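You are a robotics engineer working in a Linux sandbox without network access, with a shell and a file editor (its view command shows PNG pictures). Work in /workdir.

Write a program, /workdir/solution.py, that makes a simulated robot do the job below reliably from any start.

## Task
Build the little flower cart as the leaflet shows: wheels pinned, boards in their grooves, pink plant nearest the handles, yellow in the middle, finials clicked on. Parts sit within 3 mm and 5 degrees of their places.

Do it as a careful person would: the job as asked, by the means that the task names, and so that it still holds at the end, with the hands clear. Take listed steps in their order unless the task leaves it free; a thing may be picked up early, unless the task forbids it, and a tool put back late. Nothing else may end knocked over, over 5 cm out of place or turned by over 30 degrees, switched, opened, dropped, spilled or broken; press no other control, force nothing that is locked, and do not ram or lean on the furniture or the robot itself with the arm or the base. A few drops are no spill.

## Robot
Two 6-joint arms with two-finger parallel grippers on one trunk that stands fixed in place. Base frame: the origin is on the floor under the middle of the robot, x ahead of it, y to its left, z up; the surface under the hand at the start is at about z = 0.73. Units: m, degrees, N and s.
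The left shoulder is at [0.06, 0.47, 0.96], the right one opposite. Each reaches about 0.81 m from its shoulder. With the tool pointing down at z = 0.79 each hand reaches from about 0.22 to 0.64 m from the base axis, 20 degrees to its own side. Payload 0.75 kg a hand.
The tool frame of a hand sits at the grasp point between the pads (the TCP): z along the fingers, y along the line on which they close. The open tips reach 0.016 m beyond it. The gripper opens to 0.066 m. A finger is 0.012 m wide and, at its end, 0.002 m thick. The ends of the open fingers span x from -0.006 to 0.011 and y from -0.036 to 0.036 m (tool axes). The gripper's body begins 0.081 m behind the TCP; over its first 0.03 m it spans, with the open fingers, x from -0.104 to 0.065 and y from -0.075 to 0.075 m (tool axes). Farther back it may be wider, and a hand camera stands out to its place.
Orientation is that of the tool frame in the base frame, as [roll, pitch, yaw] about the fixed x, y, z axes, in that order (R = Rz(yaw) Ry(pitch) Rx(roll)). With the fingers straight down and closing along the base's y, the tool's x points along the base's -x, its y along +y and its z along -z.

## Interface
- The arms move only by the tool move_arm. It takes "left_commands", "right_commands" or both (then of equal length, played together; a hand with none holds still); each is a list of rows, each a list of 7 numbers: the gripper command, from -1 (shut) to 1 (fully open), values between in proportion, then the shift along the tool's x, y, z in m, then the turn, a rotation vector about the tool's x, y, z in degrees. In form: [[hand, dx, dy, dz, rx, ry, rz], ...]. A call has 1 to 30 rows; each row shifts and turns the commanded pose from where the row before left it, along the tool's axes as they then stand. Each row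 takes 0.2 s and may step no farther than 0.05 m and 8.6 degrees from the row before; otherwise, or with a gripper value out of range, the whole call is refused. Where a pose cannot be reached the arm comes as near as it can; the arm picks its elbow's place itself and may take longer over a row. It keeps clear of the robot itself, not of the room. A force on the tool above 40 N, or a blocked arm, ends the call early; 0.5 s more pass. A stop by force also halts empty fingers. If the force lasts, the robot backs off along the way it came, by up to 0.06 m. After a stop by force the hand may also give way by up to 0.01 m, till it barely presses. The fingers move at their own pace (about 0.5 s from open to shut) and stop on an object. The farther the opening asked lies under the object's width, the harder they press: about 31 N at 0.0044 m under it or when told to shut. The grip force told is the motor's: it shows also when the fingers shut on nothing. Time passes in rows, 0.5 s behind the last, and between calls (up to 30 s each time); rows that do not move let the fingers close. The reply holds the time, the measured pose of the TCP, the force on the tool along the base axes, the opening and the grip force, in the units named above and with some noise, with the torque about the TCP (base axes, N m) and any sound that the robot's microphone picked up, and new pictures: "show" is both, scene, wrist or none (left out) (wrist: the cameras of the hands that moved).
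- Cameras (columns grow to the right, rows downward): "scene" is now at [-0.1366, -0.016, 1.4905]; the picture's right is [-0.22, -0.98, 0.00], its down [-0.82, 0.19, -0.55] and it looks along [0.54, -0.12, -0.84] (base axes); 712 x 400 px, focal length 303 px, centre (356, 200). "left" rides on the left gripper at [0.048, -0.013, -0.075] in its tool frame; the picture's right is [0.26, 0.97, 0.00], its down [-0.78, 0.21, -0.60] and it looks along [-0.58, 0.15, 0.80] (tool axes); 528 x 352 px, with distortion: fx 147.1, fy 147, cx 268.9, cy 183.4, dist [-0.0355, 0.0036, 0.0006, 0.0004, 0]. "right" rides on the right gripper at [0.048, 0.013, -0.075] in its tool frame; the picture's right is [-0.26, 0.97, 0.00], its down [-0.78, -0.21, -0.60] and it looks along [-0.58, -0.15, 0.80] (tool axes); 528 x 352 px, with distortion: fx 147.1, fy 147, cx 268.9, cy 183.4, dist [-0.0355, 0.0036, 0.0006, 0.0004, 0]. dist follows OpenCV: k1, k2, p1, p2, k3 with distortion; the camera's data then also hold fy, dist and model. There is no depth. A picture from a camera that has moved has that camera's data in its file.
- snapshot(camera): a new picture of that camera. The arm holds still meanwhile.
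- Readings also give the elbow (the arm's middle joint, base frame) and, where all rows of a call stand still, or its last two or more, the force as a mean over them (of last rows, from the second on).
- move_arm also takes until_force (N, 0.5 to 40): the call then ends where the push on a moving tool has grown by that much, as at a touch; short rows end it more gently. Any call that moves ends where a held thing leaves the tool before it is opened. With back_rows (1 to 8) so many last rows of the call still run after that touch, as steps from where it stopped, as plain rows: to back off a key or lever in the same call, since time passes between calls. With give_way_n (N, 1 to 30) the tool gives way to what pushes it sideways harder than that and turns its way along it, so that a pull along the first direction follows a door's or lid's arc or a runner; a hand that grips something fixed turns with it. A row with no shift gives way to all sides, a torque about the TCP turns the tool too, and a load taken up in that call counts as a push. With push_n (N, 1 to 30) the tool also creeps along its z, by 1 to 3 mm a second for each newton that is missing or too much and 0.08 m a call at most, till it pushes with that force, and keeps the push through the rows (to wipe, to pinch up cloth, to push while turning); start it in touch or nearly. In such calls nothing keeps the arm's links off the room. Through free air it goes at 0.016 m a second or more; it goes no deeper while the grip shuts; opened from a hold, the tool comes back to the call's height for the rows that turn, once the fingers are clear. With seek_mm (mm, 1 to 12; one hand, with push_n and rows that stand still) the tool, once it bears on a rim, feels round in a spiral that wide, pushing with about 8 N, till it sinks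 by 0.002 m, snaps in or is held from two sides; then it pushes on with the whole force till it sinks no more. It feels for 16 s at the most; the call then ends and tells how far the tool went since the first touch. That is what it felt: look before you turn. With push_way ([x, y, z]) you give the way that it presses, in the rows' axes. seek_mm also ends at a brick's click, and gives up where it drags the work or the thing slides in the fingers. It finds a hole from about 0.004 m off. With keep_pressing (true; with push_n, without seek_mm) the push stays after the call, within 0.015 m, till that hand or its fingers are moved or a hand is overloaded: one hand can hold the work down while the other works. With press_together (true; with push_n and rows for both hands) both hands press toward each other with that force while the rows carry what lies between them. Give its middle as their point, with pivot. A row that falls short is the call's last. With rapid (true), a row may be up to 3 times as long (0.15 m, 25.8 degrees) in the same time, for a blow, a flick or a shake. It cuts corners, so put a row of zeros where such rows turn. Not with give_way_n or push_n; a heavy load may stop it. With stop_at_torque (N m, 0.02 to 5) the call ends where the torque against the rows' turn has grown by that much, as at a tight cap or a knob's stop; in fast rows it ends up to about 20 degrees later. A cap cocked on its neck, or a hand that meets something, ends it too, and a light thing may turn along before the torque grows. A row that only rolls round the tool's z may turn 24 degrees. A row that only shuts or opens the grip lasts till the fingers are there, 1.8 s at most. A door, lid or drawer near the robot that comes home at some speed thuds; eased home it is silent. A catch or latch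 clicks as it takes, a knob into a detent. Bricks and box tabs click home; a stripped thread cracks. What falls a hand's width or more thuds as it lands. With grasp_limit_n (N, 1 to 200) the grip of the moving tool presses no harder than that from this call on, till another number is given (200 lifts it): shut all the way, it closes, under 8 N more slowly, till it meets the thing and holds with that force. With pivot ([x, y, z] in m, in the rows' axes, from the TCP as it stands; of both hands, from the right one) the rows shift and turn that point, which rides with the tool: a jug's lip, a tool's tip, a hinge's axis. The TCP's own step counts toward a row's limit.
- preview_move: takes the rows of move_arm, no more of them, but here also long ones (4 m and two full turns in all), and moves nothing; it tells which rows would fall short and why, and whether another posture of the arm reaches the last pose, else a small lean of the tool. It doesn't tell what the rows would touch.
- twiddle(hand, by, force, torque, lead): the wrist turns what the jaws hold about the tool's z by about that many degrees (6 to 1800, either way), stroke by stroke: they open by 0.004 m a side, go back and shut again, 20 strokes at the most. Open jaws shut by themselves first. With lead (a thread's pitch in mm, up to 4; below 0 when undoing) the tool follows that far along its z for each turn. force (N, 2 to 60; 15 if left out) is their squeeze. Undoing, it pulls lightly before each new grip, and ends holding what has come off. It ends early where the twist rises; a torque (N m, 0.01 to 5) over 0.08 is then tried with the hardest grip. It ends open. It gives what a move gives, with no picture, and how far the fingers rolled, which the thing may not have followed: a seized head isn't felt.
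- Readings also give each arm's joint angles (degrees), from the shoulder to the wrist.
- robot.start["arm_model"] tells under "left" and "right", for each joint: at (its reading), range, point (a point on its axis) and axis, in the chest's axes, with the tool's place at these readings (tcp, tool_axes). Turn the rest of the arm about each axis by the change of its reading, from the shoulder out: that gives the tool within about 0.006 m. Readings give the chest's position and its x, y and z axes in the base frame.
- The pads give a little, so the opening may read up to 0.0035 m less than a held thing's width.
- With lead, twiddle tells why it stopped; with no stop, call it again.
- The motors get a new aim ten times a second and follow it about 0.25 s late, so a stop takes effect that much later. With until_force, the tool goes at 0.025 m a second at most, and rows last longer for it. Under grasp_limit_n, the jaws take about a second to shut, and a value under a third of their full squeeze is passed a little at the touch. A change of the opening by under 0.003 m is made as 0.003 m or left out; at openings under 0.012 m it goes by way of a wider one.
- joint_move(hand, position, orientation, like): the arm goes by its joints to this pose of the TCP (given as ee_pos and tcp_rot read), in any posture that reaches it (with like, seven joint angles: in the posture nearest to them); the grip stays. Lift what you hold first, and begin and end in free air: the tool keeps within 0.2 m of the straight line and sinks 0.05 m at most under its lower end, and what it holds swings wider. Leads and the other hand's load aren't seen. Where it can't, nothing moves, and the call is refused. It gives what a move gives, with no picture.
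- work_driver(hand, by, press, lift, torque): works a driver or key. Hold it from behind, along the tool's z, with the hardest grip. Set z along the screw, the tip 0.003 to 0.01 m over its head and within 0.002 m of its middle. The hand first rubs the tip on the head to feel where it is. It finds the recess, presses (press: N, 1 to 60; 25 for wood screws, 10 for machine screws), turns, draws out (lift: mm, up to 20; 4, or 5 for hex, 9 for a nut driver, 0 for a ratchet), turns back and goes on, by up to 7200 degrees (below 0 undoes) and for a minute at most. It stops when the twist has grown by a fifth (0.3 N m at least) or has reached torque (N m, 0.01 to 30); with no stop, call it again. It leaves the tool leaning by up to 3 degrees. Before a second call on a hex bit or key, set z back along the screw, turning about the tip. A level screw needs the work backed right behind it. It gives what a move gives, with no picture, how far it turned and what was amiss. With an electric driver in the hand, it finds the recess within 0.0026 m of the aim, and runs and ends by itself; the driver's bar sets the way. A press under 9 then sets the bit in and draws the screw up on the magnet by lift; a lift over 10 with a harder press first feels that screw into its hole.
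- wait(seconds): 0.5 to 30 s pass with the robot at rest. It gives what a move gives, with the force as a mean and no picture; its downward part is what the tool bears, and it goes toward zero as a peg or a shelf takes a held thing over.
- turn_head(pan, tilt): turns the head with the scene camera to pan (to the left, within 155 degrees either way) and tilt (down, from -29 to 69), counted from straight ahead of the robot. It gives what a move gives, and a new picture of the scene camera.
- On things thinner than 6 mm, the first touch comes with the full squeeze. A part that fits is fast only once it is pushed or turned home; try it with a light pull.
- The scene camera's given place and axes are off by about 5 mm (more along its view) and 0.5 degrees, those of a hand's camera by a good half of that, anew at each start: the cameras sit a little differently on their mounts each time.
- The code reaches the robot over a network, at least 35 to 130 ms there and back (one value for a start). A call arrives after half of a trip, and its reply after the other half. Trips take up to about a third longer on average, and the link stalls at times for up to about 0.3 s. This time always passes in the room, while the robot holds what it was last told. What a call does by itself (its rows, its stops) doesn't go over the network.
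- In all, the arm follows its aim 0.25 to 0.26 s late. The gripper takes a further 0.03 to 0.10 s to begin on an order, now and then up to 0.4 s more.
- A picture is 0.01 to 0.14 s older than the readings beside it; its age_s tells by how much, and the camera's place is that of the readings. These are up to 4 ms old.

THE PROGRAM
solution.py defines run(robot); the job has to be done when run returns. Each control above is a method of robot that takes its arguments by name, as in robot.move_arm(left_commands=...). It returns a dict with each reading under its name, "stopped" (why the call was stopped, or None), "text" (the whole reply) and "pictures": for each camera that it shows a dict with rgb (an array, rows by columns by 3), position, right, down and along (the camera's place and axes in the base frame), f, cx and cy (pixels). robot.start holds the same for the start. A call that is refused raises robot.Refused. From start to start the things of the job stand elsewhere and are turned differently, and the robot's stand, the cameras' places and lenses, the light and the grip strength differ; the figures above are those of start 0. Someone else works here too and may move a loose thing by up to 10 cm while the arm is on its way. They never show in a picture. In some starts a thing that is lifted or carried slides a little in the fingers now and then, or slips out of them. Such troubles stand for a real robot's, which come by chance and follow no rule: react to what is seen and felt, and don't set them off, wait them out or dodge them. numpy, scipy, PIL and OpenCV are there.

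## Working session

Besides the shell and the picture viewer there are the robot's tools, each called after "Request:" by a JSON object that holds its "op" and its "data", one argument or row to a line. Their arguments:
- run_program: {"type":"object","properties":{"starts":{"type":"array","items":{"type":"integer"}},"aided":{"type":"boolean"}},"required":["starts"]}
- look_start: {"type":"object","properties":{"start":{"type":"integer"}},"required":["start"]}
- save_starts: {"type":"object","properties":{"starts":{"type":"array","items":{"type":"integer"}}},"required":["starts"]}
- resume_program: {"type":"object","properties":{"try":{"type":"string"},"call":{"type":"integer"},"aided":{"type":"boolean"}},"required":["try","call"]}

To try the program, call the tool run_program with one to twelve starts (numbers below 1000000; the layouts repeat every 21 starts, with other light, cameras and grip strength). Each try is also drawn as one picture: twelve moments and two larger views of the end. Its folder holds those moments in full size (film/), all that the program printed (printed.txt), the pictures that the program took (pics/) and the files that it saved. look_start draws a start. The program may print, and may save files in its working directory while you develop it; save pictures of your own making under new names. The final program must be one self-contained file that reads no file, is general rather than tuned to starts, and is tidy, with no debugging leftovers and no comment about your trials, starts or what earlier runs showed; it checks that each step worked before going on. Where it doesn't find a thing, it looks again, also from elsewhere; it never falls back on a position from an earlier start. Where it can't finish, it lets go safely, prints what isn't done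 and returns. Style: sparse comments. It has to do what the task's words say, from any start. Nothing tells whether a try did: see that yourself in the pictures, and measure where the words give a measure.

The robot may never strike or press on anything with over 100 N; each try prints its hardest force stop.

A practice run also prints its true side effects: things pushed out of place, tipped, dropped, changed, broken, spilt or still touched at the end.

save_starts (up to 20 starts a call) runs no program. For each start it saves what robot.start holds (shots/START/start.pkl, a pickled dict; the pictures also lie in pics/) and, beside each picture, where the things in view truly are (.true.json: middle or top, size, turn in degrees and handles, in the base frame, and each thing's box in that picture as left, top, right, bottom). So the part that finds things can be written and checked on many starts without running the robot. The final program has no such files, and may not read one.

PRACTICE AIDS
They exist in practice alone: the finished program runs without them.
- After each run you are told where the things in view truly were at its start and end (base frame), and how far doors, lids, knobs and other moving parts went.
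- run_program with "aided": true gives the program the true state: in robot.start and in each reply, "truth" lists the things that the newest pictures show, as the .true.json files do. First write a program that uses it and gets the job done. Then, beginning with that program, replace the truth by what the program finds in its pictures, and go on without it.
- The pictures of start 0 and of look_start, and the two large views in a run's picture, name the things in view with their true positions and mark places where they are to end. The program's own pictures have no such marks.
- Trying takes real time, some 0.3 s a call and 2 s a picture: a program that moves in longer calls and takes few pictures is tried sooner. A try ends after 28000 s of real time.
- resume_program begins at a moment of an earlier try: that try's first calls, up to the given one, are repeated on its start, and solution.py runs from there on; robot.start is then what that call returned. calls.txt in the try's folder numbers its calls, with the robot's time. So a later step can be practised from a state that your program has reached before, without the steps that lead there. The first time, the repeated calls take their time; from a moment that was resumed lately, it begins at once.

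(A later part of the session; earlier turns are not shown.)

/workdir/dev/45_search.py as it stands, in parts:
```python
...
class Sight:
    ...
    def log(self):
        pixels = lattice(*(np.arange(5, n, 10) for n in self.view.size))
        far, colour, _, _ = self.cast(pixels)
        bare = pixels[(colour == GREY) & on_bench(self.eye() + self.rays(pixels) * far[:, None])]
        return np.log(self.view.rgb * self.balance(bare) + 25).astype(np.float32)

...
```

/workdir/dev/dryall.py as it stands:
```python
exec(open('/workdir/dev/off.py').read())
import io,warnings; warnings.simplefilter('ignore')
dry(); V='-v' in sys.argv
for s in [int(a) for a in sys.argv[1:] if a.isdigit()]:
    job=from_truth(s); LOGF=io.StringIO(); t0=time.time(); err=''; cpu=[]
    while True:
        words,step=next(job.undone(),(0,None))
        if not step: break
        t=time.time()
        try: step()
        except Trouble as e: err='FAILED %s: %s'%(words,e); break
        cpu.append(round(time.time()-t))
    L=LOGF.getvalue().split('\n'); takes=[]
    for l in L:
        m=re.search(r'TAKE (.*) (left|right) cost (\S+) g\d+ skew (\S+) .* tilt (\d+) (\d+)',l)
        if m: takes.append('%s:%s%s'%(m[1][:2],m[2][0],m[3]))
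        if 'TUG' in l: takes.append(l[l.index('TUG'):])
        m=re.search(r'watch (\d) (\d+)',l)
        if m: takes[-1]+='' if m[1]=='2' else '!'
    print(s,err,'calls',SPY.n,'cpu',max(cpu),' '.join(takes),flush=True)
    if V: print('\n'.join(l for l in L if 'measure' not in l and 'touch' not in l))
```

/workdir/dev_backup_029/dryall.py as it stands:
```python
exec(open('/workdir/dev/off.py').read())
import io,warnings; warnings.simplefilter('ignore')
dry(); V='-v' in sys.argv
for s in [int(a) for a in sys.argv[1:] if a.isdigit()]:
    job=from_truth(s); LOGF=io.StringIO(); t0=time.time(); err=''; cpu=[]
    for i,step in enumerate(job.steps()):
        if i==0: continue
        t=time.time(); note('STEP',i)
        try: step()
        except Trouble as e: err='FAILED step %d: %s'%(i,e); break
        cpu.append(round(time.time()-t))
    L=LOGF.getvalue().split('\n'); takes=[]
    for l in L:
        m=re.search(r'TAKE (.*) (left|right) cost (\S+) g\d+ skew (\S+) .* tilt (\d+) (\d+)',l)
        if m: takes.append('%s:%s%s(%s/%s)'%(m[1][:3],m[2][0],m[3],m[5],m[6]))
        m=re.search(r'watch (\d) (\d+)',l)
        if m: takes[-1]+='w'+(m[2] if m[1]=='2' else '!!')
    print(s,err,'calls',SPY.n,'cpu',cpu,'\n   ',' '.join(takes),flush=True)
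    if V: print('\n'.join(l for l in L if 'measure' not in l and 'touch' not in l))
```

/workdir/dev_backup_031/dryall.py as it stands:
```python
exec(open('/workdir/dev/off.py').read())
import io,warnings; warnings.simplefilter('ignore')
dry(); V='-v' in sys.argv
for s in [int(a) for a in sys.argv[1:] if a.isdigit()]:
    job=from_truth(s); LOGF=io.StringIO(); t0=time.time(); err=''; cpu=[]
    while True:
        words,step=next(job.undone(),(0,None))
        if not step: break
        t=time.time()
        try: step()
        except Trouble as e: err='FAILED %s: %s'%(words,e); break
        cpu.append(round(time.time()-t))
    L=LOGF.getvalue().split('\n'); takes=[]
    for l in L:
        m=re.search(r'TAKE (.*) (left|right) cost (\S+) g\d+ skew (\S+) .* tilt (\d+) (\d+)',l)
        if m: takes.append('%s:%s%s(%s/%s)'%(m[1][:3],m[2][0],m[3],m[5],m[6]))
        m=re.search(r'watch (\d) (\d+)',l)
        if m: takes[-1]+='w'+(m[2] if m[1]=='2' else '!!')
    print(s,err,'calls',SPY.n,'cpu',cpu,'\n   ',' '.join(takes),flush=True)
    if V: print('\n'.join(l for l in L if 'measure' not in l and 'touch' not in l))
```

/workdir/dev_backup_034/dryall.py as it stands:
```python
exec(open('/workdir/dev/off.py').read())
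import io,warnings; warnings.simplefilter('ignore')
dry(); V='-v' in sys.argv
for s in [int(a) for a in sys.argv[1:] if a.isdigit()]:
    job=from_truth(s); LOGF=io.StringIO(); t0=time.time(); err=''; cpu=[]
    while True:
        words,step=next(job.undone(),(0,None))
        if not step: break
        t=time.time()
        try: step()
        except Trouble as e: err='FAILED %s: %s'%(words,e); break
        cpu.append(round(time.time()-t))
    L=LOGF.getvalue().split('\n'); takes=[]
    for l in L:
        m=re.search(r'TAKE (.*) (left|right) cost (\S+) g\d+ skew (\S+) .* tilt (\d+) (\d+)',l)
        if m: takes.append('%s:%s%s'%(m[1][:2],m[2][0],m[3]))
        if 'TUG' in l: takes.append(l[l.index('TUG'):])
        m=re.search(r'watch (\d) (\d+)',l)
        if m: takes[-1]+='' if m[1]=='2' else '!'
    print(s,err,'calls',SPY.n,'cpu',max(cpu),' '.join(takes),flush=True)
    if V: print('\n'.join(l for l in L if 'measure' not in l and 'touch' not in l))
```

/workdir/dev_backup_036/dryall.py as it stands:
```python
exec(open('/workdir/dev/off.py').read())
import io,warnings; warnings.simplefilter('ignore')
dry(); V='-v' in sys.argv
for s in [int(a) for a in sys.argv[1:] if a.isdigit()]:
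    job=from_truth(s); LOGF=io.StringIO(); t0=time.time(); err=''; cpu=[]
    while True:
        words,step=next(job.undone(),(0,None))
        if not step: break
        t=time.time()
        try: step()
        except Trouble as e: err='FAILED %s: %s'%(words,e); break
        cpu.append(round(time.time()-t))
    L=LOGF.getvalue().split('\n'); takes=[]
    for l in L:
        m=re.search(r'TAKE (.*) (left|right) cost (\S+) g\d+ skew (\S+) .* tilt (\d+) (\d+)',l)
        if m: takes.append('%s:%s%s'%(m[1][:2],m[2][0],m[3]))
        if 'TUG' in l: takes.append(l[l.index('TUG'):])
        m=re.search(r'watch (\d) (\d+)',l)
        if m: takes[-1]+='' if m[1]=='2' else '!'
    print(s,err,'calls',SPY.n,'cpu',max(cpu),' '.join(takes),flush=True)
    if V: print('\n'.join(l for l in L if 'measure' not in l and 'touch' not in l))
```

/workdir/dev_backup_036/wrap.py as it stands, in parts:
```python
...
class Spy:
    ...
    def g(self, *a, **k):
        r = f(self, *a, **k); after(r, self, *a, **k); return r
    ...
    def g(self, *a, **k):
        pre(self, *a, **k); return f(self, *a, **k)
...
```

```bash
cd /workdir && OMP_NUM_THREADS=1 timeout 560 python dev/dryall.py 10 2>&1 | tail -5; grep -l "" runs/03[0-5]_start10/printed.txt runs/03[0-5]_start31/printed.txt 2>/dev/null
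```

```text
10 FAILED fitting a canopy: no hand can get at the canopy calls 929 cpu 4 pi:l0.5 fi:l0.1 ch:l1.1 wh:r0.2 wh:r0.9 li:r0.5 li:r3.5 ta:l0.7 si:l0.2 si:l0.2 pi:l0.5 ye:r0.3 pu:r0.3 po:r0.8 po:r0.0
runs/031_start10/printed.txt
runs/032_start10/printed.txt
runs/033_start31/printed.txt
runs/034_start31/printed.txt
```

```bash
cd /workdir && for r in 031_start10 032_start10 033_start31 034_start31; do echo == $r; cat runs/$r/printed.txt | tail -5; grep -n "TUG\|TAKE canopy" runs/$r/log.txt; done; diff dev_backup_036/70_job.py dev/70_job.py | head -150
```

```text
== 031_start10
Trouble with fitting a canopy: no hand can get at the canopy
Trouble with fitting a canopy: no hand can get at the canopy
Trouble with fitting a canopy: no hand can get at the canopy
Trouble with fitting a canopy: no hand can get at the canopy
Not done: fitting a canopy, fitting a finial, fitting a finial, clicking the finials on, the last check
== 032_start10
Trouble with fitting a finial: the finial sticks
Trouble with fitting a finial: the finial sticks
Trouble with fitting a finial: the finial sticks
Trouble with fitting a finial: the finial sticks
Not done: fitting a finial, clicking the finials on, the last check
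352:#1258 1485s TAKE canopy left cost 4.8 g316 skew -26 [719.0 188.7 730.0 | -0.0 -0.0 90.1] tilt 30 30
357:#1290 1528s TAKE canopy left cost 3.4 g214 skew -14 [686.7 211.4 730.0 | -0.0 -0.0 96.0] tilt 20 15
== 033_start31
failed .pkl' % i, 'wb'))
                ~~~~~~~~~~~^^^^^^^^^^^^^^^^^^^^^^^^^^^^^^^^^^^^^^^^^^^^^^^^^^^^^
_pickle.PicklingError: Can't pickle <class '<run_path>.Block'>: import of module '<run_path>' failed

== 034_start31
The flower cart is built.
351:#1209 1410s TAKE canopy left cost 4.9 g316 skew -26 [721.1 188.3 730.0 | -0.0 0.0 90.2] tilt 30 30
356:#1241 1452s TAKE canopy left cost 3.7 g214 skew -14 [688.6 209.8 730.0 | -0.0 0.0 96.7] tilt 20 15
4a5,7
> HANDED = ('wheel', 'side board', 'tail board', 'pole')  # these are passed from hand to hand if they lie the wrong way
> 
> 
99c102
<         for height in (0.007, 0.004, 0.0015, -0.001):
---
>         for height in (*np.arange(0.022, 0.009, -0.003)[:5 * part.dropped], 0.007, 0.004, 0.0015, -0.001):
101c104
<             arm.glide(tool, 0.008, height > 0.005)
---
>             arm.glide(tool, 0.008, height > 0.005 and not part.dropped)
106a110,111
>         if part.dropped:
>             part.lose()
182c187
<             if part.shape.radius < 0.06 and 'board' not in part.name:
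---
>             if part.name not in HANDED and part is not self.canopy:
217,218c222,225
<     def swept(self, part, goal):
<         return [(part.shape, T) for T in np.linspace(part.T, goal, 4)[1:]]
---
>     def crowding(self, part, goal, sparing):
>         """The room that a large thing sweeps on its way to a goal, and the small things in it."""
>         swept = [(part.shape, T) for T in np.linspace(part.T, goal, 4)[1:]]
>         return swept, [other for other in self.in_the_way(swept) if other is not sparing]
220c227
<     def tug(self, part, goal):
---
>     def tug(self, part, goal, sparing=None):
222,223c229,231
<         for other in self.in_the_way(self.swept(part, goal)):
<             self.set_aside(other, self.swept(part, goal) + [self.zone(self.cart.pose())])
---
>         swept, others = self.crowding(part, goal, sparing)
>         for other in others:
>             self.set_aside(other, swept + [self.zone(self.cart.pose())])
234c242
<     def tugs(self, part):
---
>     def tugs(self, part, sparing):
236c244,246
<         around, outline = self.large(part) + [self.zone(self.cart.pose())], skin(part.shape, 0.01, 0)[:, :3]
---
>         around = self.large(part) + [self.zone(self.cart.pose())] * (part is not self.cart)
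>         around += [(sparing.shape, sparing.pose())] * (sparing.parent is None)
>         outline = skin(part.shape, 0.01, 0)[:, :3]
243c253
<                 yield 0.5 + length / 0.04 + 1.5 * len(self.in_the_way(self.swept(part, goal))), goal
---
>                 yield 0.5 + 4 * (part is self.cart) + length / 0.04 + 1.5 * len(self.crowding(part, goal, sparing)[1]), goal
250c260
<         moves = cheapest(self.arms, [(0, [(source, source)])], 14)
---
>         moves = cheapest(self.arms, [(0, [(source, source)])], 10 + 2 * part.kind.costs.max())
255c265
<         """Helps the hands get at a part: sets aside a small thing, or drags the wheel rack or the canopy."""
---
>         """Helps the hands get at a part: sets aside a small thing, or drags a large one. Returns whether it did."""
258c268
<             return
---
>             return False
259a270
>         on_top = part.parent is None and put(part.T, part.shape.hull)[:, 2].min() > TABLE + 0.012
261c272
<             if not other.found() or np.linalg.norm(other.middle() - part.middle()) > other.shape.radius + 0.12:
---
>             if other is part or not other.found() or np.linalg.norm(other.middle() - part.middle()) > other.shape.radius + 0.12:
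263c274
<             if other is not part and other.shape.radius < 0.06 and other.parent in (None, rack):
---
>             if other.shape.radius < 0.06 and other.parent in (None, rack):
265,266c276,277
<             elif other is rack or other is self.canopy and other.parent is None:
<                 for cost, goal in sorted(self.tugs(other), key=lambda tug: tug[0]):
---
>             elif other in (rack, self.canopy, self.cart) and other.parent is None and not on_top:
>                 for cost, goal in sorted(self.tugs(other, part), key=lambda tug: tug[0]):
269c280
<                         options.append((cost, functools.partial(self.tug, other, goal)))
---
>                         options.append((cost, functools.partial(self.tug, other, goal, part)))
272a284,285
>             part.inspected &= not part.dropped
>         return bool(action)
283c296
<         for _ in range(5):
---
>         for _ in range(8):
292c305,306
<                 self.clear_way(part)
---
>                 if self.clear_way(part):
>                     continue
294c308
<             if not moves and part.name.split()[-1] not in ('wheel', 'board', 'pole'):
---
>             if not moves and part.name not in HANDED:
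398a413,416
>         for arm in self.arms:
>             if arm.load and arm.load.dropped:
>                 self.park(self.other(arm))
>                 self.set_aside(arm.load, [self.zone(self.cart.pose())])
```

```bash
cd /workdir && cat dev/wrap.py; sed -n 60,110p runs/035_start36/log.txt | cut -c1-220
```

```text
# ======================================================================== development only
import pickle, time, os, sys, traceback, glob
from PIL import Image
import warnings; warnings.simplefilter('ignore')
class Spy:
    Refused = Exception
    def __init__(s, robot, n=0): s.robot, s.n, s.start, s.t, s.Refused, s.truth = robot, n, robot.start, 0, robot.Refused, {}
    def __getattr__(s, name):
        if name.startswith('__'): raise AttributeError(name)
        def call(**k):
            r = getattr(s.robot, name)(**k); s.n += 1; s.t = r.get('time', s.t)
            if name == 'snapshot' and r.get('truth'): spot(r['truth'])
            if r.get('stopped'): note('STOP', r['stopped'])
            snd = [l for l in r.get('text', '').split('\n') if 'sound' in l.lower() or 'heard' in l.lower() or 'microphone' in l.lower()]
            if snd: note('SOUND', snd)
            return r
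        return call
    def __getstate__(s): return {'n': s.n}
TRUTH = []; KNOWN = {}; JOB = [None]
def spot(truth):
    TRUTH.append((SPY.n, truth))
    for t in truth:
        if 'centre' not in t: continue
        c = np.array(t['centre']); old = KNOWN.setdefault(t['name'], [])
        if any(np.linalg.norm(c - o) < 0.006 for o in old): continue
        held = JOB[0] and any(a.load and np.linalg.norm(a.load.middle() - c) < 0.03 for a in JOB[0].arms)
        placed = JOB[0] and any(p.found() and np.linalg.norm(p.middle() - c) < 0.015 for p in JOB[0].parts + JOB[0].racks)
        if old and not held and not placed: note('TRUTH', t['name'], mm(c), t.get('yaw'))
        old.append(c)
SPY = None; T0 = time.process_time()
def note(*a): print('#%d %.0fs' % (SPY.n, SPY.t), *a, file=LOGF, flush=True)
def show(T): return '[%.1f %.1f %.1f | %.1f %.1f %.1f]' % (*T[:3, 3] * 1000, *Rotation.from_matrix(T[:3, :3]).as_euler('xyz', degrees=True))
def mm(v): return np.array2string(np.asarray(v) * 1000, precision=1, suppress_small=True, separator=',').replace(' ', '').replace('\n', '')
def traced(cls, name, after):
    f = getattr(cls, name)
    @functools.wraps(f)
    def g(self, *a, **k):
        r = f(self, *a, **k); after(r, self, *a, **k); return r
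    setattr(cls, name, g)
def before(cls, name, pre):
    f = getattr(cls, name)
    @functools.wraps(f)
    def g(self, *a, **k):
        pre(self, *a, **k); return f(self, *a, **k)
    setattr(cls, name, g)
CUR = {'sight': None}
def flush():
    s = CUR['sight']; CUR['sight'] = None
    if s is None: return
    print('  @%d %s:' % (s.n, s.camera.name), ' '.join(s.lines), file=LOGF, flush=True)
    sc = 2; im = cv2.resize(s.view.rgb.clip(0, 255).astype(np.uint8), None, fx=sc, fy=sc, interpolation=cv2.INTER_CUBIC)
    for uv, nn, res in s.Es:
        for k, (p, n) in enumerate(zip(uv, nn)):
            t = np.array([n[1], -n[0]]) * 0.5; a = ((p + 0.5 - t) * sc - 0.5) * 16; b = ((p + 0.5 + t) * sc - 0.5) * 16
            col = (0, 255, 255) if res is None else ((0, 255, 0) if abs(res[k]) < 0.5 else (255, 255, 0) if abs(res[k]) < 1.0 else (255, 0, 255))
            cv2.line(im, tuple(int(x) for x in a), tuple(int(x) for x in b), col, 1, cv2.LINE_AA, 4)
    Image.fromarray(im[::-1, ::-1] if s.camera.name != 'scene' else im).save('o%04d.jpg' % s.n, quality=88)
def new_sight(r, self, arm=None):
    flush(); r.n, r.lines, r.Es = SPY.n, [], []; CUR['sight'] = r
    if SAVE_STATES: pickle.dump(pack(self), open('s%04d.pkl' % SPY.n, 'wb'))
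FITS = []
traced(Fit, 'run', lambda r, f, *a: FITS.append(f))
before(Sight, 'fit', lambda s, *a, **k: FITS.clear())
def on_fit(found, s, *things, doubting=()):
    if not FITS or not hasattr(s, 'lines'): return
    f = FITS[-1]
    if len(FITS) > 1:
        took = f.good.any() and f.match > FITS[0].match + 0.05 + 2 / FITS[0].seen and f.score > 1.15 * FITS[0].score + 2
        s.lines.append('{%s %.2f>%.2f}' % ('BOLD' if took else 'no', FITS[0].match, f.match)); f = f if took else FITS[0]
    if things[0].name == 'finger': s.lines.append('f%.2f' % f.match)
    else:
        for k, t in enumerate(things):
            s.lines.append('%s%s %.2f/%.0f~%.1f' % ('' if f.good[k] else '!', t.name.replace(' rack', 'R').split()[0][:6], f.matches[k], f.edges.seen[k], 1000 * np.linalg.norm(f.y[6 * k + 6:6 * k + 9] - (carried(f.cam, f.bodies[f.wanted[k]][1]) @ f.y[:6])[:3])))
        s.lines.append(';')
    if f.seen > 2:
        uv = f.pixels(f.y)[0]
        for k in range(len(things)):
            m = f.edges.owner == k; s.Es.append((uv[m], f.edges.normal[m], np.where(f.like > 0.04, f.miss, 9)[m] if f.good[k] else None))
traced(Eyes, 'sight', new_sight); traced(Sight, 'fit', on_fit)
traced(Sight, 'presence', lambda r, s, t: s.lines.append('(%s %.2f)' % (t.name.split()[0][:6], r)) if hasattr(s, 'lines') else 0)
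before(Job, 'recover', lambda s: (flush(), note('RECOVER', LASTT[0])))
LASTT = ['']
def _t(s, m): Exception.__init__(s, m); LASTT[0] = m
Trouble.__init__ = _t
traced(Eyes, 'choose', lambda r, s, p, sight, rivals: sight.lines.append('<%s %s>' % (p.name.split()[0][:6], np.round(s.scores, 1).tolist())) if len(s.scores) > 1 and hasattr(sight, 'lines') else 0)
traced(Eyes, 'find', lambda r, s, part, *a, **k: note('find', part.name, r and show(part.pose())))
before(Job, 'grip', lambda s, m: (flush(), note('TAKE', m.part.name, m.arm.side, 'cost %.1f g%d skew %d' % (m.cost, m.g, m.grasp.skew), show(m.part.pose()), 'tilt %.0f %.0f' % tuple(angle(x.tools[m.g, t][:3, 2], -EZ) for x, t in zip((m.source, m.target), m.picks)))))
traced(Arm, 'jaws', lambda r, a, gap, **k: note('gap %.1f' % (a.gap * 1000)) if gap == 0 else 0)
traced(Arm, 'glide', lambda r, a, T, *x, **k: note('glide', a.side[0], 'miss', mm(a.miss(T, PAD)), 'F', np.round(a.reply[a.side + '_ft_force']).astype(int).tolist()) if VERBOSE else 0)
traced(Fitting, 'measure', lambda r, s, t=False: (flush(), note('touch' if t else 'measure', mm(s.shifts - s.out * s.slot.depth), 'doubt %.2f' % (s.doubt() * 1000) if not t else '')))
traced(Fitting, 'release', lambda r, s: (flush(), note('RELEASED', s.slot.name, mm(s.shifts), show(s.part.T))))
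traced(Fitting, 'watch', lambda r, s: note('watch', len(s.cameras), '%.0f' % (1000 * np.linalg.norm(s.cameras[-1].camera.pose()[:3, 3] - s.part.middle()))))
traced(Arm, 'press', lambda r, a, q, n: note('press', a.side[0], n, mm(a.miss(a.tool(q), PAD)), a.reply[a.side + '_ft_force'], mm(a.gap)))
before(Part, 'level', lambda s: note('tipped', show(s.T)) if angle(s.T[:3, 2], EZ) > 0.7 else 0)
class Pack(pickle.Pickler):
    def persistent_id(s, o): return NAMES.get(id(o))
class Unpack(pickle.Unpickler):
    def persistent_load(s, k): return SHARED[k] if k != 'robot' else SPY
SHARED = {k: v for k, v in list(globals().items()) if isinstance(v, (Shape, type)) and getattr(v, '__module__', __name__) == Shape.__module__}
SHARED.update({'F%d' % i: v for i, v in enumerate(FINGERS)}); SHARED.update({'P' + k: v for k, v in PLANTS.items()}); SHARED.update({'K' + k: v for k, v in KINDS.items()})
SHARED.update({'G%s%d' % (k, i): g for k, v in KINDS.items() for i, g in enumerate(v.grasps)})
NAMES = {id(v): k for k, v in SHARED.items()}
def pack(job):
    import io
    def enc(o):
        if id(o) in NAMES: return ('@', NAMES[id(o)])
        if o is SPY: return ('@', 'robot')
        if isinstance(o, View): return ('@', 'view', o.f, o.c, o.dist, o.size)
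        if isinstance(o, Kind): return ('@', 'none')
        if isinstance(o, Shape): return ('@', 'box', o.low / MM, o.high / MM)
        if type(o).__name__ in SHARED and not isinstance(o, type):
            if id(o) not in objs:
                objs[id(o)] = None; objs[id(o)] = (type(o).__name__, {k: enc(v) for k, v in vars(o).items() if k not in ('reply',)})
            return ('@', 'obj', id(o))
        if isinstance(o, list): return [enc(x) for x in o]
        if isinstance(o, dict): return {k: enc(v) for k, v in o.items()}
        return o
    objs = {}; root = enc(job); return root, objs
def unpack(data):
    SHARED.setdefault("Gmissing", None)
    root, objs = data; made = {k: object.__new__(SHARED[v[0]]) for k, v in objs.items()}
    def dec(o):
        if isinstance(o, tuple) and len(o) > 1 and isinstance(o[0], str) and o[0] == '@':
            if o[1] == 'obj': return made[o[2]]
            if o[1] == 'box': return Shape([box(UNKNOWN, *zip(o[2], o[3]))])
            if o[1] == 'view': v = object.__new__(View); v.f, v.c, v.dist, v.size = o[2:]; return v
            return SPY if o[1] == 'robot' else None if o[1] == 'none' else SHARED.get(o[1])
        if isinstance(o, list): return [dec(x) for x in o]
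        if isinstance(o, dict): return {k: dec(v) for k, v in o.items()}
        return o
    for k, v in objs.items(): made[k].__dict__.update(dec(v[1]))
    for o in made.values():
        if type(o).__name__ == 'Part' and o.kind is None: o.kind = KINDS[o.name]
    return dec(root)
def upgrade(job):
    new = leaflet_steps()
    for a, b in zip(new, job.slots): a.part, a.fast = b.part, b.fast
    for p in job.parts + job.racks: p.__dict__.setdefault('last_seen', None); p.__dict__.setdefault('dropped', False)
    job.slots = new; d = job.__dict__; d.setdefault('checked', False); d.setdefault('chance', np.random.default_rng(0)); d['tugged'] = d['tugged'] if np.ndim(d.get('tugged')) else np.zeros(3); job.world.__dict__.setdefault('berth', 0.015); job.world.__dict__.setdefault('strangers', []); d.setdefault('surveyed', job.cart.found())
    d.setdefault('station', job.cart.pose() if job.cart.found() and job.cart.T[0, 3] < 0.39 else None)
class Enough(BaseException): pass
def step_index(job):
    words, action = next(job.undone(), ('', None))
    if action is None: return 19
    if isinstance(action, functools.partial): return 2 + job.slots.index(action.args[0])
    return {'survey': 0, 'bring_cart': 1, 'click_finials': 17, 'put_rack_back': 18, 'check': 18}[action.__name__]
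DONE = set()
def on_step(job, *a):
    i = step_index(job); flush()
    if i not in DONE:
        DONE.add(i); note('STEP', i, 'cpu %.0f' % (time.process_time() - T0))
        try:
            if SAVE_CK: b = pickle.dumps((SPY.n, i, pack(job))); open('ck%02d.pkl' % i, 'wb').write(b)
        except Exception as e: note('CKFAIL', repr(e))
    if i > LAST: raise Enough()
SAVE_CK = True
for name in ('survey', 'bring_cart', 'fill', 'click_finials', 'put_rack_back', 'check'): before(Job, name, on_step)
traced(Eyes, 'sits', lambda r, s, p, *a: (flush(), note('SITS', p.name, r)))
real_run = run
def run(robot):
    global SPY, LOGF, Job
    LOGF = open('log.txt', 'w'); SPY = Spy(robot, RESUME[0] if RESUME else 0)
    if RESUME:
        job = unpack(RESUME[2]); upgrade(job)
        if HOOK: HOOK(job)
    else: job = Job(SPY)
    JOB[0] = job; Job = lambda robot: job
    try:
        real_run(SPY); flush(); note('END', step_index(job), [(s.name[:4], mm(offset(s.T, inv(job.cart.pose()) @ s.part.pose())[:3])) for s in job.slots if s.filled() and job.cart.found()])
    except Enough: print('ended at step', step_index(job))
    except Exception:
        flush(); note(traceback.format_exc()); print('failed', traceback.format_exc()[-200:])
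    pickle.dump(TRUTH, open('truth.pkl', 'wb'))
  @243 right: f0.97 wheelR 0.93/92~0.2 boardR 0.97/57~0.5 canopy 0.96/80~0.4 chassi 1.00/7~0.3 pink 0.78/40~0.4 wheel 0.67/67~0.3 wheel 0.55/92~0.2 pole 0.85/19~0.2 !side 0.28/13~0.5 side 0.44/18~0.5 tail 0.81/8~0.5 ; (w
#261 401s watch 2 237
  @257 right: wheelR 0.69/16~0.7 boardR 0.97/20~0.4 chassi 0.77/422~0.1 side 0.58/10~0.4 tail 0.85/13~0.4 ; wheel 0.79/60~0.6 ;
  @263 right: chassi 0.73/417~0.0 ; wheel 0.76/60~0.1 ;
  @265 left: chassi 0.78/773~2.1 ; wheel 0.77/46~0.2 ;
#265 403s measure [[-1.6,9.,-0.3],[-1.7,9.,-0.4]] doubt 0.67
  @269 right: chassi 0.75/415~0.4 ; wheel 0.79/60~0.0 ;
  @271 left: chassi 0.78/778~0.1 ; wheel 0.71/46~0.2 ;
#271 407s measure [[0.2,3.3,-1.2],[0.2,3.3,-1.2]] doubt 0.57
  @277 right: chassi 0.73/406~0.3 ; wheel 0.79/59~0.0 ;
  @279 left: chassi 0.78/777~0.2 ; wheel 0.80/58~0.3 ;
#279 413s touch [[0.4,-3.9,-0.1],[0.4,-3.9,-0.]] 
  @286 right: chassi 0.67/327~0.1 ; wheel 0.75/58~0.1 ;
  @288 left: chassi 0.80/770~0.5 ; wheel 0.81/43~0.0 ;
#288 420s touch [[0.1,-26.3,0.3],[0.1,-26.3,0.4]] 
  @294 right: chassi 0.69/318~0.4 ; wheel 0.70/58~0.1 ;
  @296 left: chassi 0.77/771~0.2 ; wheel 0.72/36~0.1 ;
#296 425s touch [[0.3,-41.4,0.2],[0.3,-41.4,0.2]] 
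  @304 right: f0.85 wheelR 0.74/38~0.2 boardR 0.94/55~0.4 canopy 0.72/14~0.4 chassi 0.82/377~0.4 wheel 0.78/52~0.3 side 0.86/29~0.4 side 0.78/20~0.4 tail 0.76/10~0.4 ; (wheel 0.57)
  @306 left: f0.96 wheelR 0.92/34~0.5 boardR 1.00/12~0.4 canopy 0.92/112~0.7 chassi 0.76/773~0.3 wheel 0.83/43~0.5 pole 1.00/9~0.4 pole 1.00/7~0.5 side 0.83/16~0.4 side 0.82/24~0.4 tail 0.88/7~0.5 ; (wheel 0.30)
#310 452s RELEASED wheel [[0.3,-0.6,0.2],[0.3,-0.6,0.2]] [40.1 61.6 38.7 | 90.8 -80.0 -0.9]
#310 452s STEP 3 cpu 41
  @311 scene: (wheel 0.70) (board 0.71) (canopy 0.70) (chassi 0.69) (pink 0.57) (yellow 0.50) (purple 0.55) (finial 0.43) (finial 0.49) (linch 0.00)
#311 452s TAKE wheel right cost 0.1 g0 skew 0 [568.1 -198.9 781.9 | 90.3 0.0 -84.3] tilt 0 0
  @316 right: f0.96 wheelR 0.80/157~0.4 boardR 0.97/36~1.4 canopy 0.93/156~0.9 chassi 0.87/67~1.1 pink 0.82/24~0.5 wheel 0.80/52~0.1 !side 0.31/12~1.4 !tail 0.27/10~1.4 ; (wheel 0.71)
#324 465s gap 7.3
  @321 right: f0.96 wheelR 0.82/146~0.3 boardR 0.92/37~0.4 canopy 0.96/150~0.2 chassi 0.91/65~0.3 pink 0.70/10~0.2 wheel 0.67/65~0.3 !side 0.18/12~0.4 tail 0.60/10~0.3 ; (wheel 0.67)
#339 493s watch 2 269
  @336 right: canopy 0.97/57~1.1 chassi 0.84/357~0.6 purple 0.87/18~1.0 wheel 0.85/43~0.4 ; wheel 0.72/60~0.5 ;
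  @341 right: chassi 0.84/351~0.1 wheel 0.87/60~0.2 ; wheel 0.75/60~0.1 ;
  @343 left: chassi 0.80/569~1.3 wheel 0.73/55~1.7 ; {no 0.35>0.44} !wheel 0.35/70~0.4 ;
#343 495s measure [[-2.4,-8.1,-0.5],[-2.5,-8.1,-0.5]] doubt 0.98
  @347 right: chassi 0.86/364~0.3 wheel 0.83/61~0.3 ; {no 0.60>0.68} wheel 0.60/58~0.0 ;
  @349 left: chassi 0.81/577~0.2 wheel 0.71/55~0.2 ; {no 0.37>0.44} !wheel 0.37/68~0.2 ;
#349 499s measure [[-0.4,-3.9,0.4],[-0.3,-3.9,0.3]] doubt 0.89
  @361 right: chassi 0.85/365~0.2 wheel 0.85/62~0.1 ; {no 0.59>0.56} wheel 0.59/60~0.0 ;
  @363 left: chassi 0.75/572~0.2 wheel 0.70/55~0.3 ; {no 0.45>0.53} wheel 0.45/63~0.3 ;
#363 510s touch [[-0.4,3.5,-0.3],[-0.4,3.5,-0.2]] 
  @370 right: chassi 0.81/405~1.3 wheel 0.87/64~1.0 ; {no 0.59>0.60} wheel 0.59/59~0.0 ;
  @372 left: chassi 0.77/553~0.5 wheel 0.70/54~0.5 ; {no 0.55>0.56} wheel 0.55/46~0.0 ;
#372 516s touch [[0.,25.3,0.6],[0.1,25.3,0.6]] 
  @378 right: chassi 0.78/414~0.5 wheel 0.87/69~0.4 ; {no 0.56>0.57} wheel 0.56/56~0.1 ;
  @380 left: chassi 0.78/552~0.2 wheel 0.66/54~0.2 ; {no 0.50>0.50} wheel 0.50/32~0.1 ;
#380 522s touch [[-0.3,41.2,0.3],[-0.3,41.2,0.3]] 
  @388 right: f0.99 wheelR 1.00/30~0.6 boardR 0.86/11~0.5 canopy 0.84/20~0.6 chassi 0.85/463~0.4 purple 0.91/18~0.3 wheel 0.80/73~0.4 wheel 0.61/54~0.5 ; (wheel 0.32)
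  @390 left: f0.49 wheelR 0.95/105~0.6 chassi 0.79/553~0.1 yellow 0.92/12~0.5 wheel 0.70/53~0.2 pole 0.64/36~0.7 wheel 0.55/36~0.2 pole 0.89/39~0.7 ; (wheel 0.21)
#393 540s RELEASED wheel [[-0.3,0.4,0.3],[-0.3,0.4,0.3]] [39.9 -61.7 39.0 | -180.0 -89.8 -90.5]
#393 540s STEP 4 cpu 47
  @394 scene: (wheel 0.00) (board 0.71) (canopy 0.69) (chassi 0.36) (pink 0.59) (yellow 0.50) (purple 0.55) (finial 0.44) (finial 0.50) (linch 0.00)
#394 540s TAKE linch pin right cost 0.5 g6 skew 0 [514.8 -264.5 757.0 | 0.0 0.0 -83.9] tilt 16 16
  @399 right: f0.97 wheelR 0.99/228~0.9 yellow 0.76/65~0.7 pole 0.87/71~1.0 ; linch 0.96/26~0.1 ; (linch 0.84)
```

```bash
cd /workdir && ls runs/035_start36 | grep -v "^o[0-9]\|^ck"; head -c 600 runs/035_start36/calls.txt; ls runs/035_start36/pics | head -5; cat runs/035_start36/pics/$(ls runs/035_start36/pics | grep json | sed -n 100p) | head -c 900
python - <<'E'
import glob,re,collections
D=collections.defaultdict(list)
for f in glob.glob('/workdir/runs/03[2-8]*/log.txt'):
    cur=None
    for l in open(f):
        m=re.search(r'TAKE (.*) (left|right) cost \S+ g(\d+) skew (\S+)',l)
        if m: cur=(m[1].replace('pink ','').replace('yellow ','').replace('purple ',''),abs(int(m[4])))
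        m=re.search(r's gap (\S+)',l)
        if m and cur: D[cur].append(float(m[1])); cur=None
import numpy as np
for k in sorted(D): print(k,len(D[k]),np.percentile(D[k],[0,5,25,50,75,95,100]).round(1))
E
```

```text
calls.txt
film
film.png
log.txt
pics
printed.txt
solution.py
truth.pkl
1 0.9 s joint_move
2 7.5 s move_arm
3 9.4 s move_arm
4 10.2 s joint_move
5 11.1 s joint_move
6 17.6 s move_arm
7 19.4 s move_arm
8 20.2 s joint_move
9 21.4 s turn_head
10 21.4 s snapshot
11 40.9 s move_arm
12 45.1 s move_arm
13 45.9 s joint_move
14 47.0 s wait
15 47.0 s snapshot
16 52.7 s move_arm
17 53.6 s joint_move
18 54.6 s wait
19 54.7 s snapshot
20 62.5 s move_arm
21 63.4 s joint_move
22 64.4 s wait
23 64.5 s snapshot
24 72.6 s move_arm
25 74.7 s move_arm
26 75.5 s joint_move
27 82.2 s move_arm
28 86.2 s move_arm
29 87.0 s joint_move
30 88.1 s wait
31 88.1 s snapshot
32 92.8 s move_arm
3000_left.json
000_left.png
000_right.json
000_right.png
000_scene.json
{"position": [0.637, 0.1985, 0.9655], "right": [0.3823, -0.9166, 0.1174], "down": [-0.8863, -0.3278, 0.3273], "along": [-0.2615, -0.2292, -0.9376], "f": 147.1, "cx": 268.9, "cy": 183.4, "fy": 147.0, "dist": [-0.0355, 0.0036, 0.0006, 0.0004, 0], "model": "radial", "age_s": 0.026}('canopy', 0) 3 [17.  17.  17.  17.1 17.1 17.1 17.1]
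('canopy', 8) 8 [17.8 17.8 17.9 18.  18.  18.3 18.4]
('canopy', 14) 20 [18.3 18.5 18.7 18.8 19.  19.2 19.3]
('canopy', 20) 1 [19.4 19.4 19.4 19.4 19.4 19.4 19.4]
('canopy', 26) 2 [19.5 19.5 19.7 19.8 20.  20.2 20.2]
('chassis', 0) 60 [17.7 17.8 17.8 17.9 18.  18.2 18.2]
('finial', 0) 88 [ 0.  15.  16.5 16.6 16.8 16.8 17.1]
('linch pin', 0) 137 [10.2 10.3 10.4 10.5 10.6 10.9 33.9]
('plant', 0) 170 [44.4 44.4 44.5 44.5 44.6 44.9 44.9]
('pole', 0) 92 [0.  0.  8.4 8.5 8.6 8.8 8.8]
('side board', 0) 101 [ 4.7  4.8  4.8  4.9  4.9  5.1 37. ]
('tail board', 0) 57 [ 4.7  4.8  4.8  4.9  4.9 11.6 36.8]
('wheel', 0) 89 [ 0.   0.   7.1  7.3  7.4 20.9 21.8]
('wheel', 8) 27 [7.  7.2 7.3 7.4 7.6 7.8 7.8]
('wheel', 14) 18 [7.4 7.4 7.5 7.8 8.  8.3 8.4]
('wheel', 20) 1 [8.4 8.4 8.4 8.4 8.4 8.4 8.4]
```

```bash
cd /workdir && cat runs/038_start7/printed.txt; grep -n "RECOVER\|TAKE\|DROP\|gap\|find \|STOP\|RELEASED\|SKIP\|TRUTH" runs/038_start7/log.txt | tail -48 | cut -c1-200
```

```text
13 the finial does not go in
13 the finial does not go in
13 the left arm cannot reach so far
13 no free way for the left arm
13 no free way for the left arm
13 no free way for the left arm
SKIP 13 fitting a finial no free way for the left arm
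The flower cart is built.
374:#1278 1767s gap 8.7
375:#1287 1777s DROP pole [521.5,-38.1,906.3]
377:#1290 1781s gap 0.0
379:#1290 1781s RECOVER test drop
380:#1297 1797s TRUTH canopy pole [521.,-43.,807.] -39.0
381:#1297 1797s find pole [523.7 -39.4 730.0 | -0.0 0.0 0.0]
386:#1308 1826s TAKE pole right cost 0.8 g4 skew 0 [522.9 -38.9 730.0 | -0.0 0.0 -0.0] tilt 30 30
388:#1323 1847s gap 8.7
406:#1388 1924s RELEASED pole [[-0.2,-0.5,0.4]] [-109.2 -0.1 56.0 | 0.0 0.1 150.0]
408:#1389 1924s TRUTH leaflet [422.,841.,863.] -180.0
410:#1389 1924s TAKE pole right cost 0.2 g2 skew 0 [593.4 -262.7 736.1 | -0.1 0.0 -58.8] tilt 15 15
412:#1406 1943s gap 8.7
430:#1465 2020s RELEASED pole [[0.4,0.1,0.4]] [109.0 -0.0 56.1 | 0.0 0.1 140.0]
433:#1466 2020s TAKE canopy left cost 2.1 g18 skew -14 [669.5 240.1 729.9 | -0.0 0.0 90.3] tilt 20 15
435:#1483 2051s gap 19.2
436:#1487 2054s DROP canopy [671.9,241.9,771.2]
437:#1490 2058s gap 0.0
439:#1490 2058s RECOVER test drop
440:#1497 2074s find canopy [669.9 242.0 730.0 | 0.0 -0.0 89.4]
445:#1508 2099s TAKE canopy left cost 3.5 g128 skew -8 [670.1 242.7 730.0 | 0.0 0.0 89.4] tilt 31 30
447:#1521 2118s gap 18.1
465:#1574 2190s RELEASED canopy [[-0.2,-0.4,-0.1],[-0.2,0.5,1.7]] [-0.1 -0.0 153.5 | 0.0 -0.0 -0.0]
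468:#1581 2202s find finial [637.4 394.8 738.6 | 0.0 81.0 33.0]
470:#1585 2211s find finial [435.4 536.2 738.6 | 0.0 81.0 5.8]
472:#1585 2211s TAKE finial left cost 2.0 g2 skew 0 [435.4 536.2 738.6 | 0.0 81.0 5.8] tilt 33 48
474:#1599 2229s gap 16.9
475:#1605 2239s DROP finial [446.,265.2,903.3]
477:#1608 2242s gap 0.0
479:#1608 2242s RECOVER test drop
480:#1614 2253s TRUTH ball finial [510.,145.,742.] -85.0
481:#1614 2253s find finial False
483:#1615 2253s find finial False
485:#1616 2253s find finial False
487:#1617 2253s find finial False
489:#1622 2267s find finial False
491:#1626 2274s find finial [508.7 150.1 742.0 | -0.0 -0.0 4.0]
493:#1626 2274s TAKE finial left cost 0.0 g8 skew 0 [508.7 150.1 742.0 | -0.0 -0.0 4.0] tilt 0 0
495:#1642 2290s gap 13.7
662:#2337 2903s RECOVER the finial does not go in
665:#2373 2960s find finial [322.9 239.4 742.0 | 0.0 -0.0 -12.0]
668:#2380 2973s find finial [321.9 239.5 742.0 | -0.0 -0.0 8.0]
670:#2380 2973s TAKE finial left cost 0.0 g8 skew 0 [321.9 239.5 742.0 | -0.0 -0.0 8.0] tilt 0 0
672:#2394 2987s gap 16.5
832:#2937 3470s RECOVER the finial does not go in
834:#2952 3501s RECOVER the left arm cannot reach so far
835:#2954 3504s RECOVER no free way for the left arm
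836:#2956 3507s RECOVER no free way for the left arm
837:#2958 3511s SKIP 13 fitting a finial
```

```bash
cd /workdir && for s in 4 16; do cat runs/038_start$s/printed.txt; grep -n "RECOVER\|TAKE\|DROP\|gap\|find \|STOP\|RELEASED\|SKIP\|TRUTH" runs/038_start$s/log.txt | grep -A22 "DROP pole" | cut -c1-170; done
```

```text
8 the yellow plant has slid in the fingers
8 right arm: stopped (right hand): the held thing left the tool; the commanded pose is now the measured one
10 the right arm cannot reach so far
10 no free way for the right arm
10 no free way for the right arm
10 no free way for the right arm
10 no free way for the right arm
10 no free way for the right arm
SKIP 10 fitting a pole no free way for the right arm
The flower cart is built.
401:#1332 1916s DROP pole [618.9,-343.3,853.1]
402:#1335 1919s gap 5.0
404:#1335 1919s RECOVER test drop
405:#1340 1929s TRUTH canopy pole [275.,-551.,966.] -161.0
407:#1346 1944s TRUTH canopy pole [356.,125.,879.] -101.0
414:#1354 1957s RECOVER the right arm cannot reach so far
417:#1364 1982s RECOVER no free way for the right arm
420:#1368 1986s RECOVER no free way for the right arm
423:#1372 1990s RECOVER no free way for the right arm
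426:#1376 1994s RECOVER no free way for the right arm
428:#1380 1998s SKIP 10 fitting a pole
429:#1384 2009s TRUTH canopy pole [331.,-263.,807.] -87.0
431:#1397 2020s TRUTH canopy pole [306.,-193.,735.] -162.0
434:#1400 2028s RECOVER no free way for the right arm
435:#1403 2031s find pole [326.5 -265.2 735.0 | -0.5 90.0 107.5]
440:#1410 2044s TAKE pole right cost 0.0 g0 skew 0 [568.3 -314.1 736.2 | 0.0 0.1 -120.5] tilt 0 0
442:#1425 2062s gap 8.5
460:#1484 2134s RELEASED pole [[-0.2,0.3,0.7]] [108.9 0.1 56.0 | 0.0 0.1 140.0]
10 the right arm cannot reach so far
10 the right arm cannot reach so far
10 the right arm cannot reach so far
10 the right arm cannot reach so far
10 the right arm cannot reach so far
10 the right arm cannot reach so far
SKIP 10 fitting a pole the right arm cannot reach so far
The flower cart is built.
388:#1310 1696s DROP pole [603.3,-333.,853.2]
389:#1313 1699s gap 5.1
391:#1313 1699s RECOVER test drop
392:#1319 1710s TRUTH canopy pole [259.,-551.,974.] -81.0
394:#1325 1725s TRUTH canopy pole [349.,112.,887.] -17.0
395:#1325 1725s TRUTH pink potted plant [332.,66.,824.] 24.0
405:#1378 1774s TRUTH canopy pole [349.,114.,863.] -14.0
421:#1455 1831s RECOVER the right arm cannot reach so far
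422:#1464 1857s TRUTH canopy pole [240.,-550.,998.] -81.0
430:#1479 1885s RECOVER the right arm cannot reach so far
432:#1494 1922s TRUTH canopy pole [347.,112.,880.] -15.0
439:#1503 1937s RECOVER the right arm cannot reach so far
447:#1527 1989s RECOVER the right arm cannot reach so far
455:#1551 2040s RECOVER the right arm cannot reach so far
466:#1579 2094s SKIP 10 fitting a pole
467:#1587 2120s TRUTH canopy pole [392.,-352.,803.] 0.0
468:#1599 2129s TRUTH canopy pole [382.,-402.,735.] 0.0
471:#1602 2137s RECOVER the right arm cannot reach so far
472:#1605 2140s find pole [382.6 -325.2 735.0 | -179.7 90.0 90.6]
477:#1610 2148s TAKE pole right cost 0.0 g0 skew 0 [543.7 -342.7 736.2 | 0.0 0.1 -81.0] tilt 0 0
479:#1625 2165s gap 8.5
497:#1684 2234s RELEASED pole [[-0.1,0.2,0.4]] [109.0 0.1 56.1 | 0.0 0.1 140.0]
```

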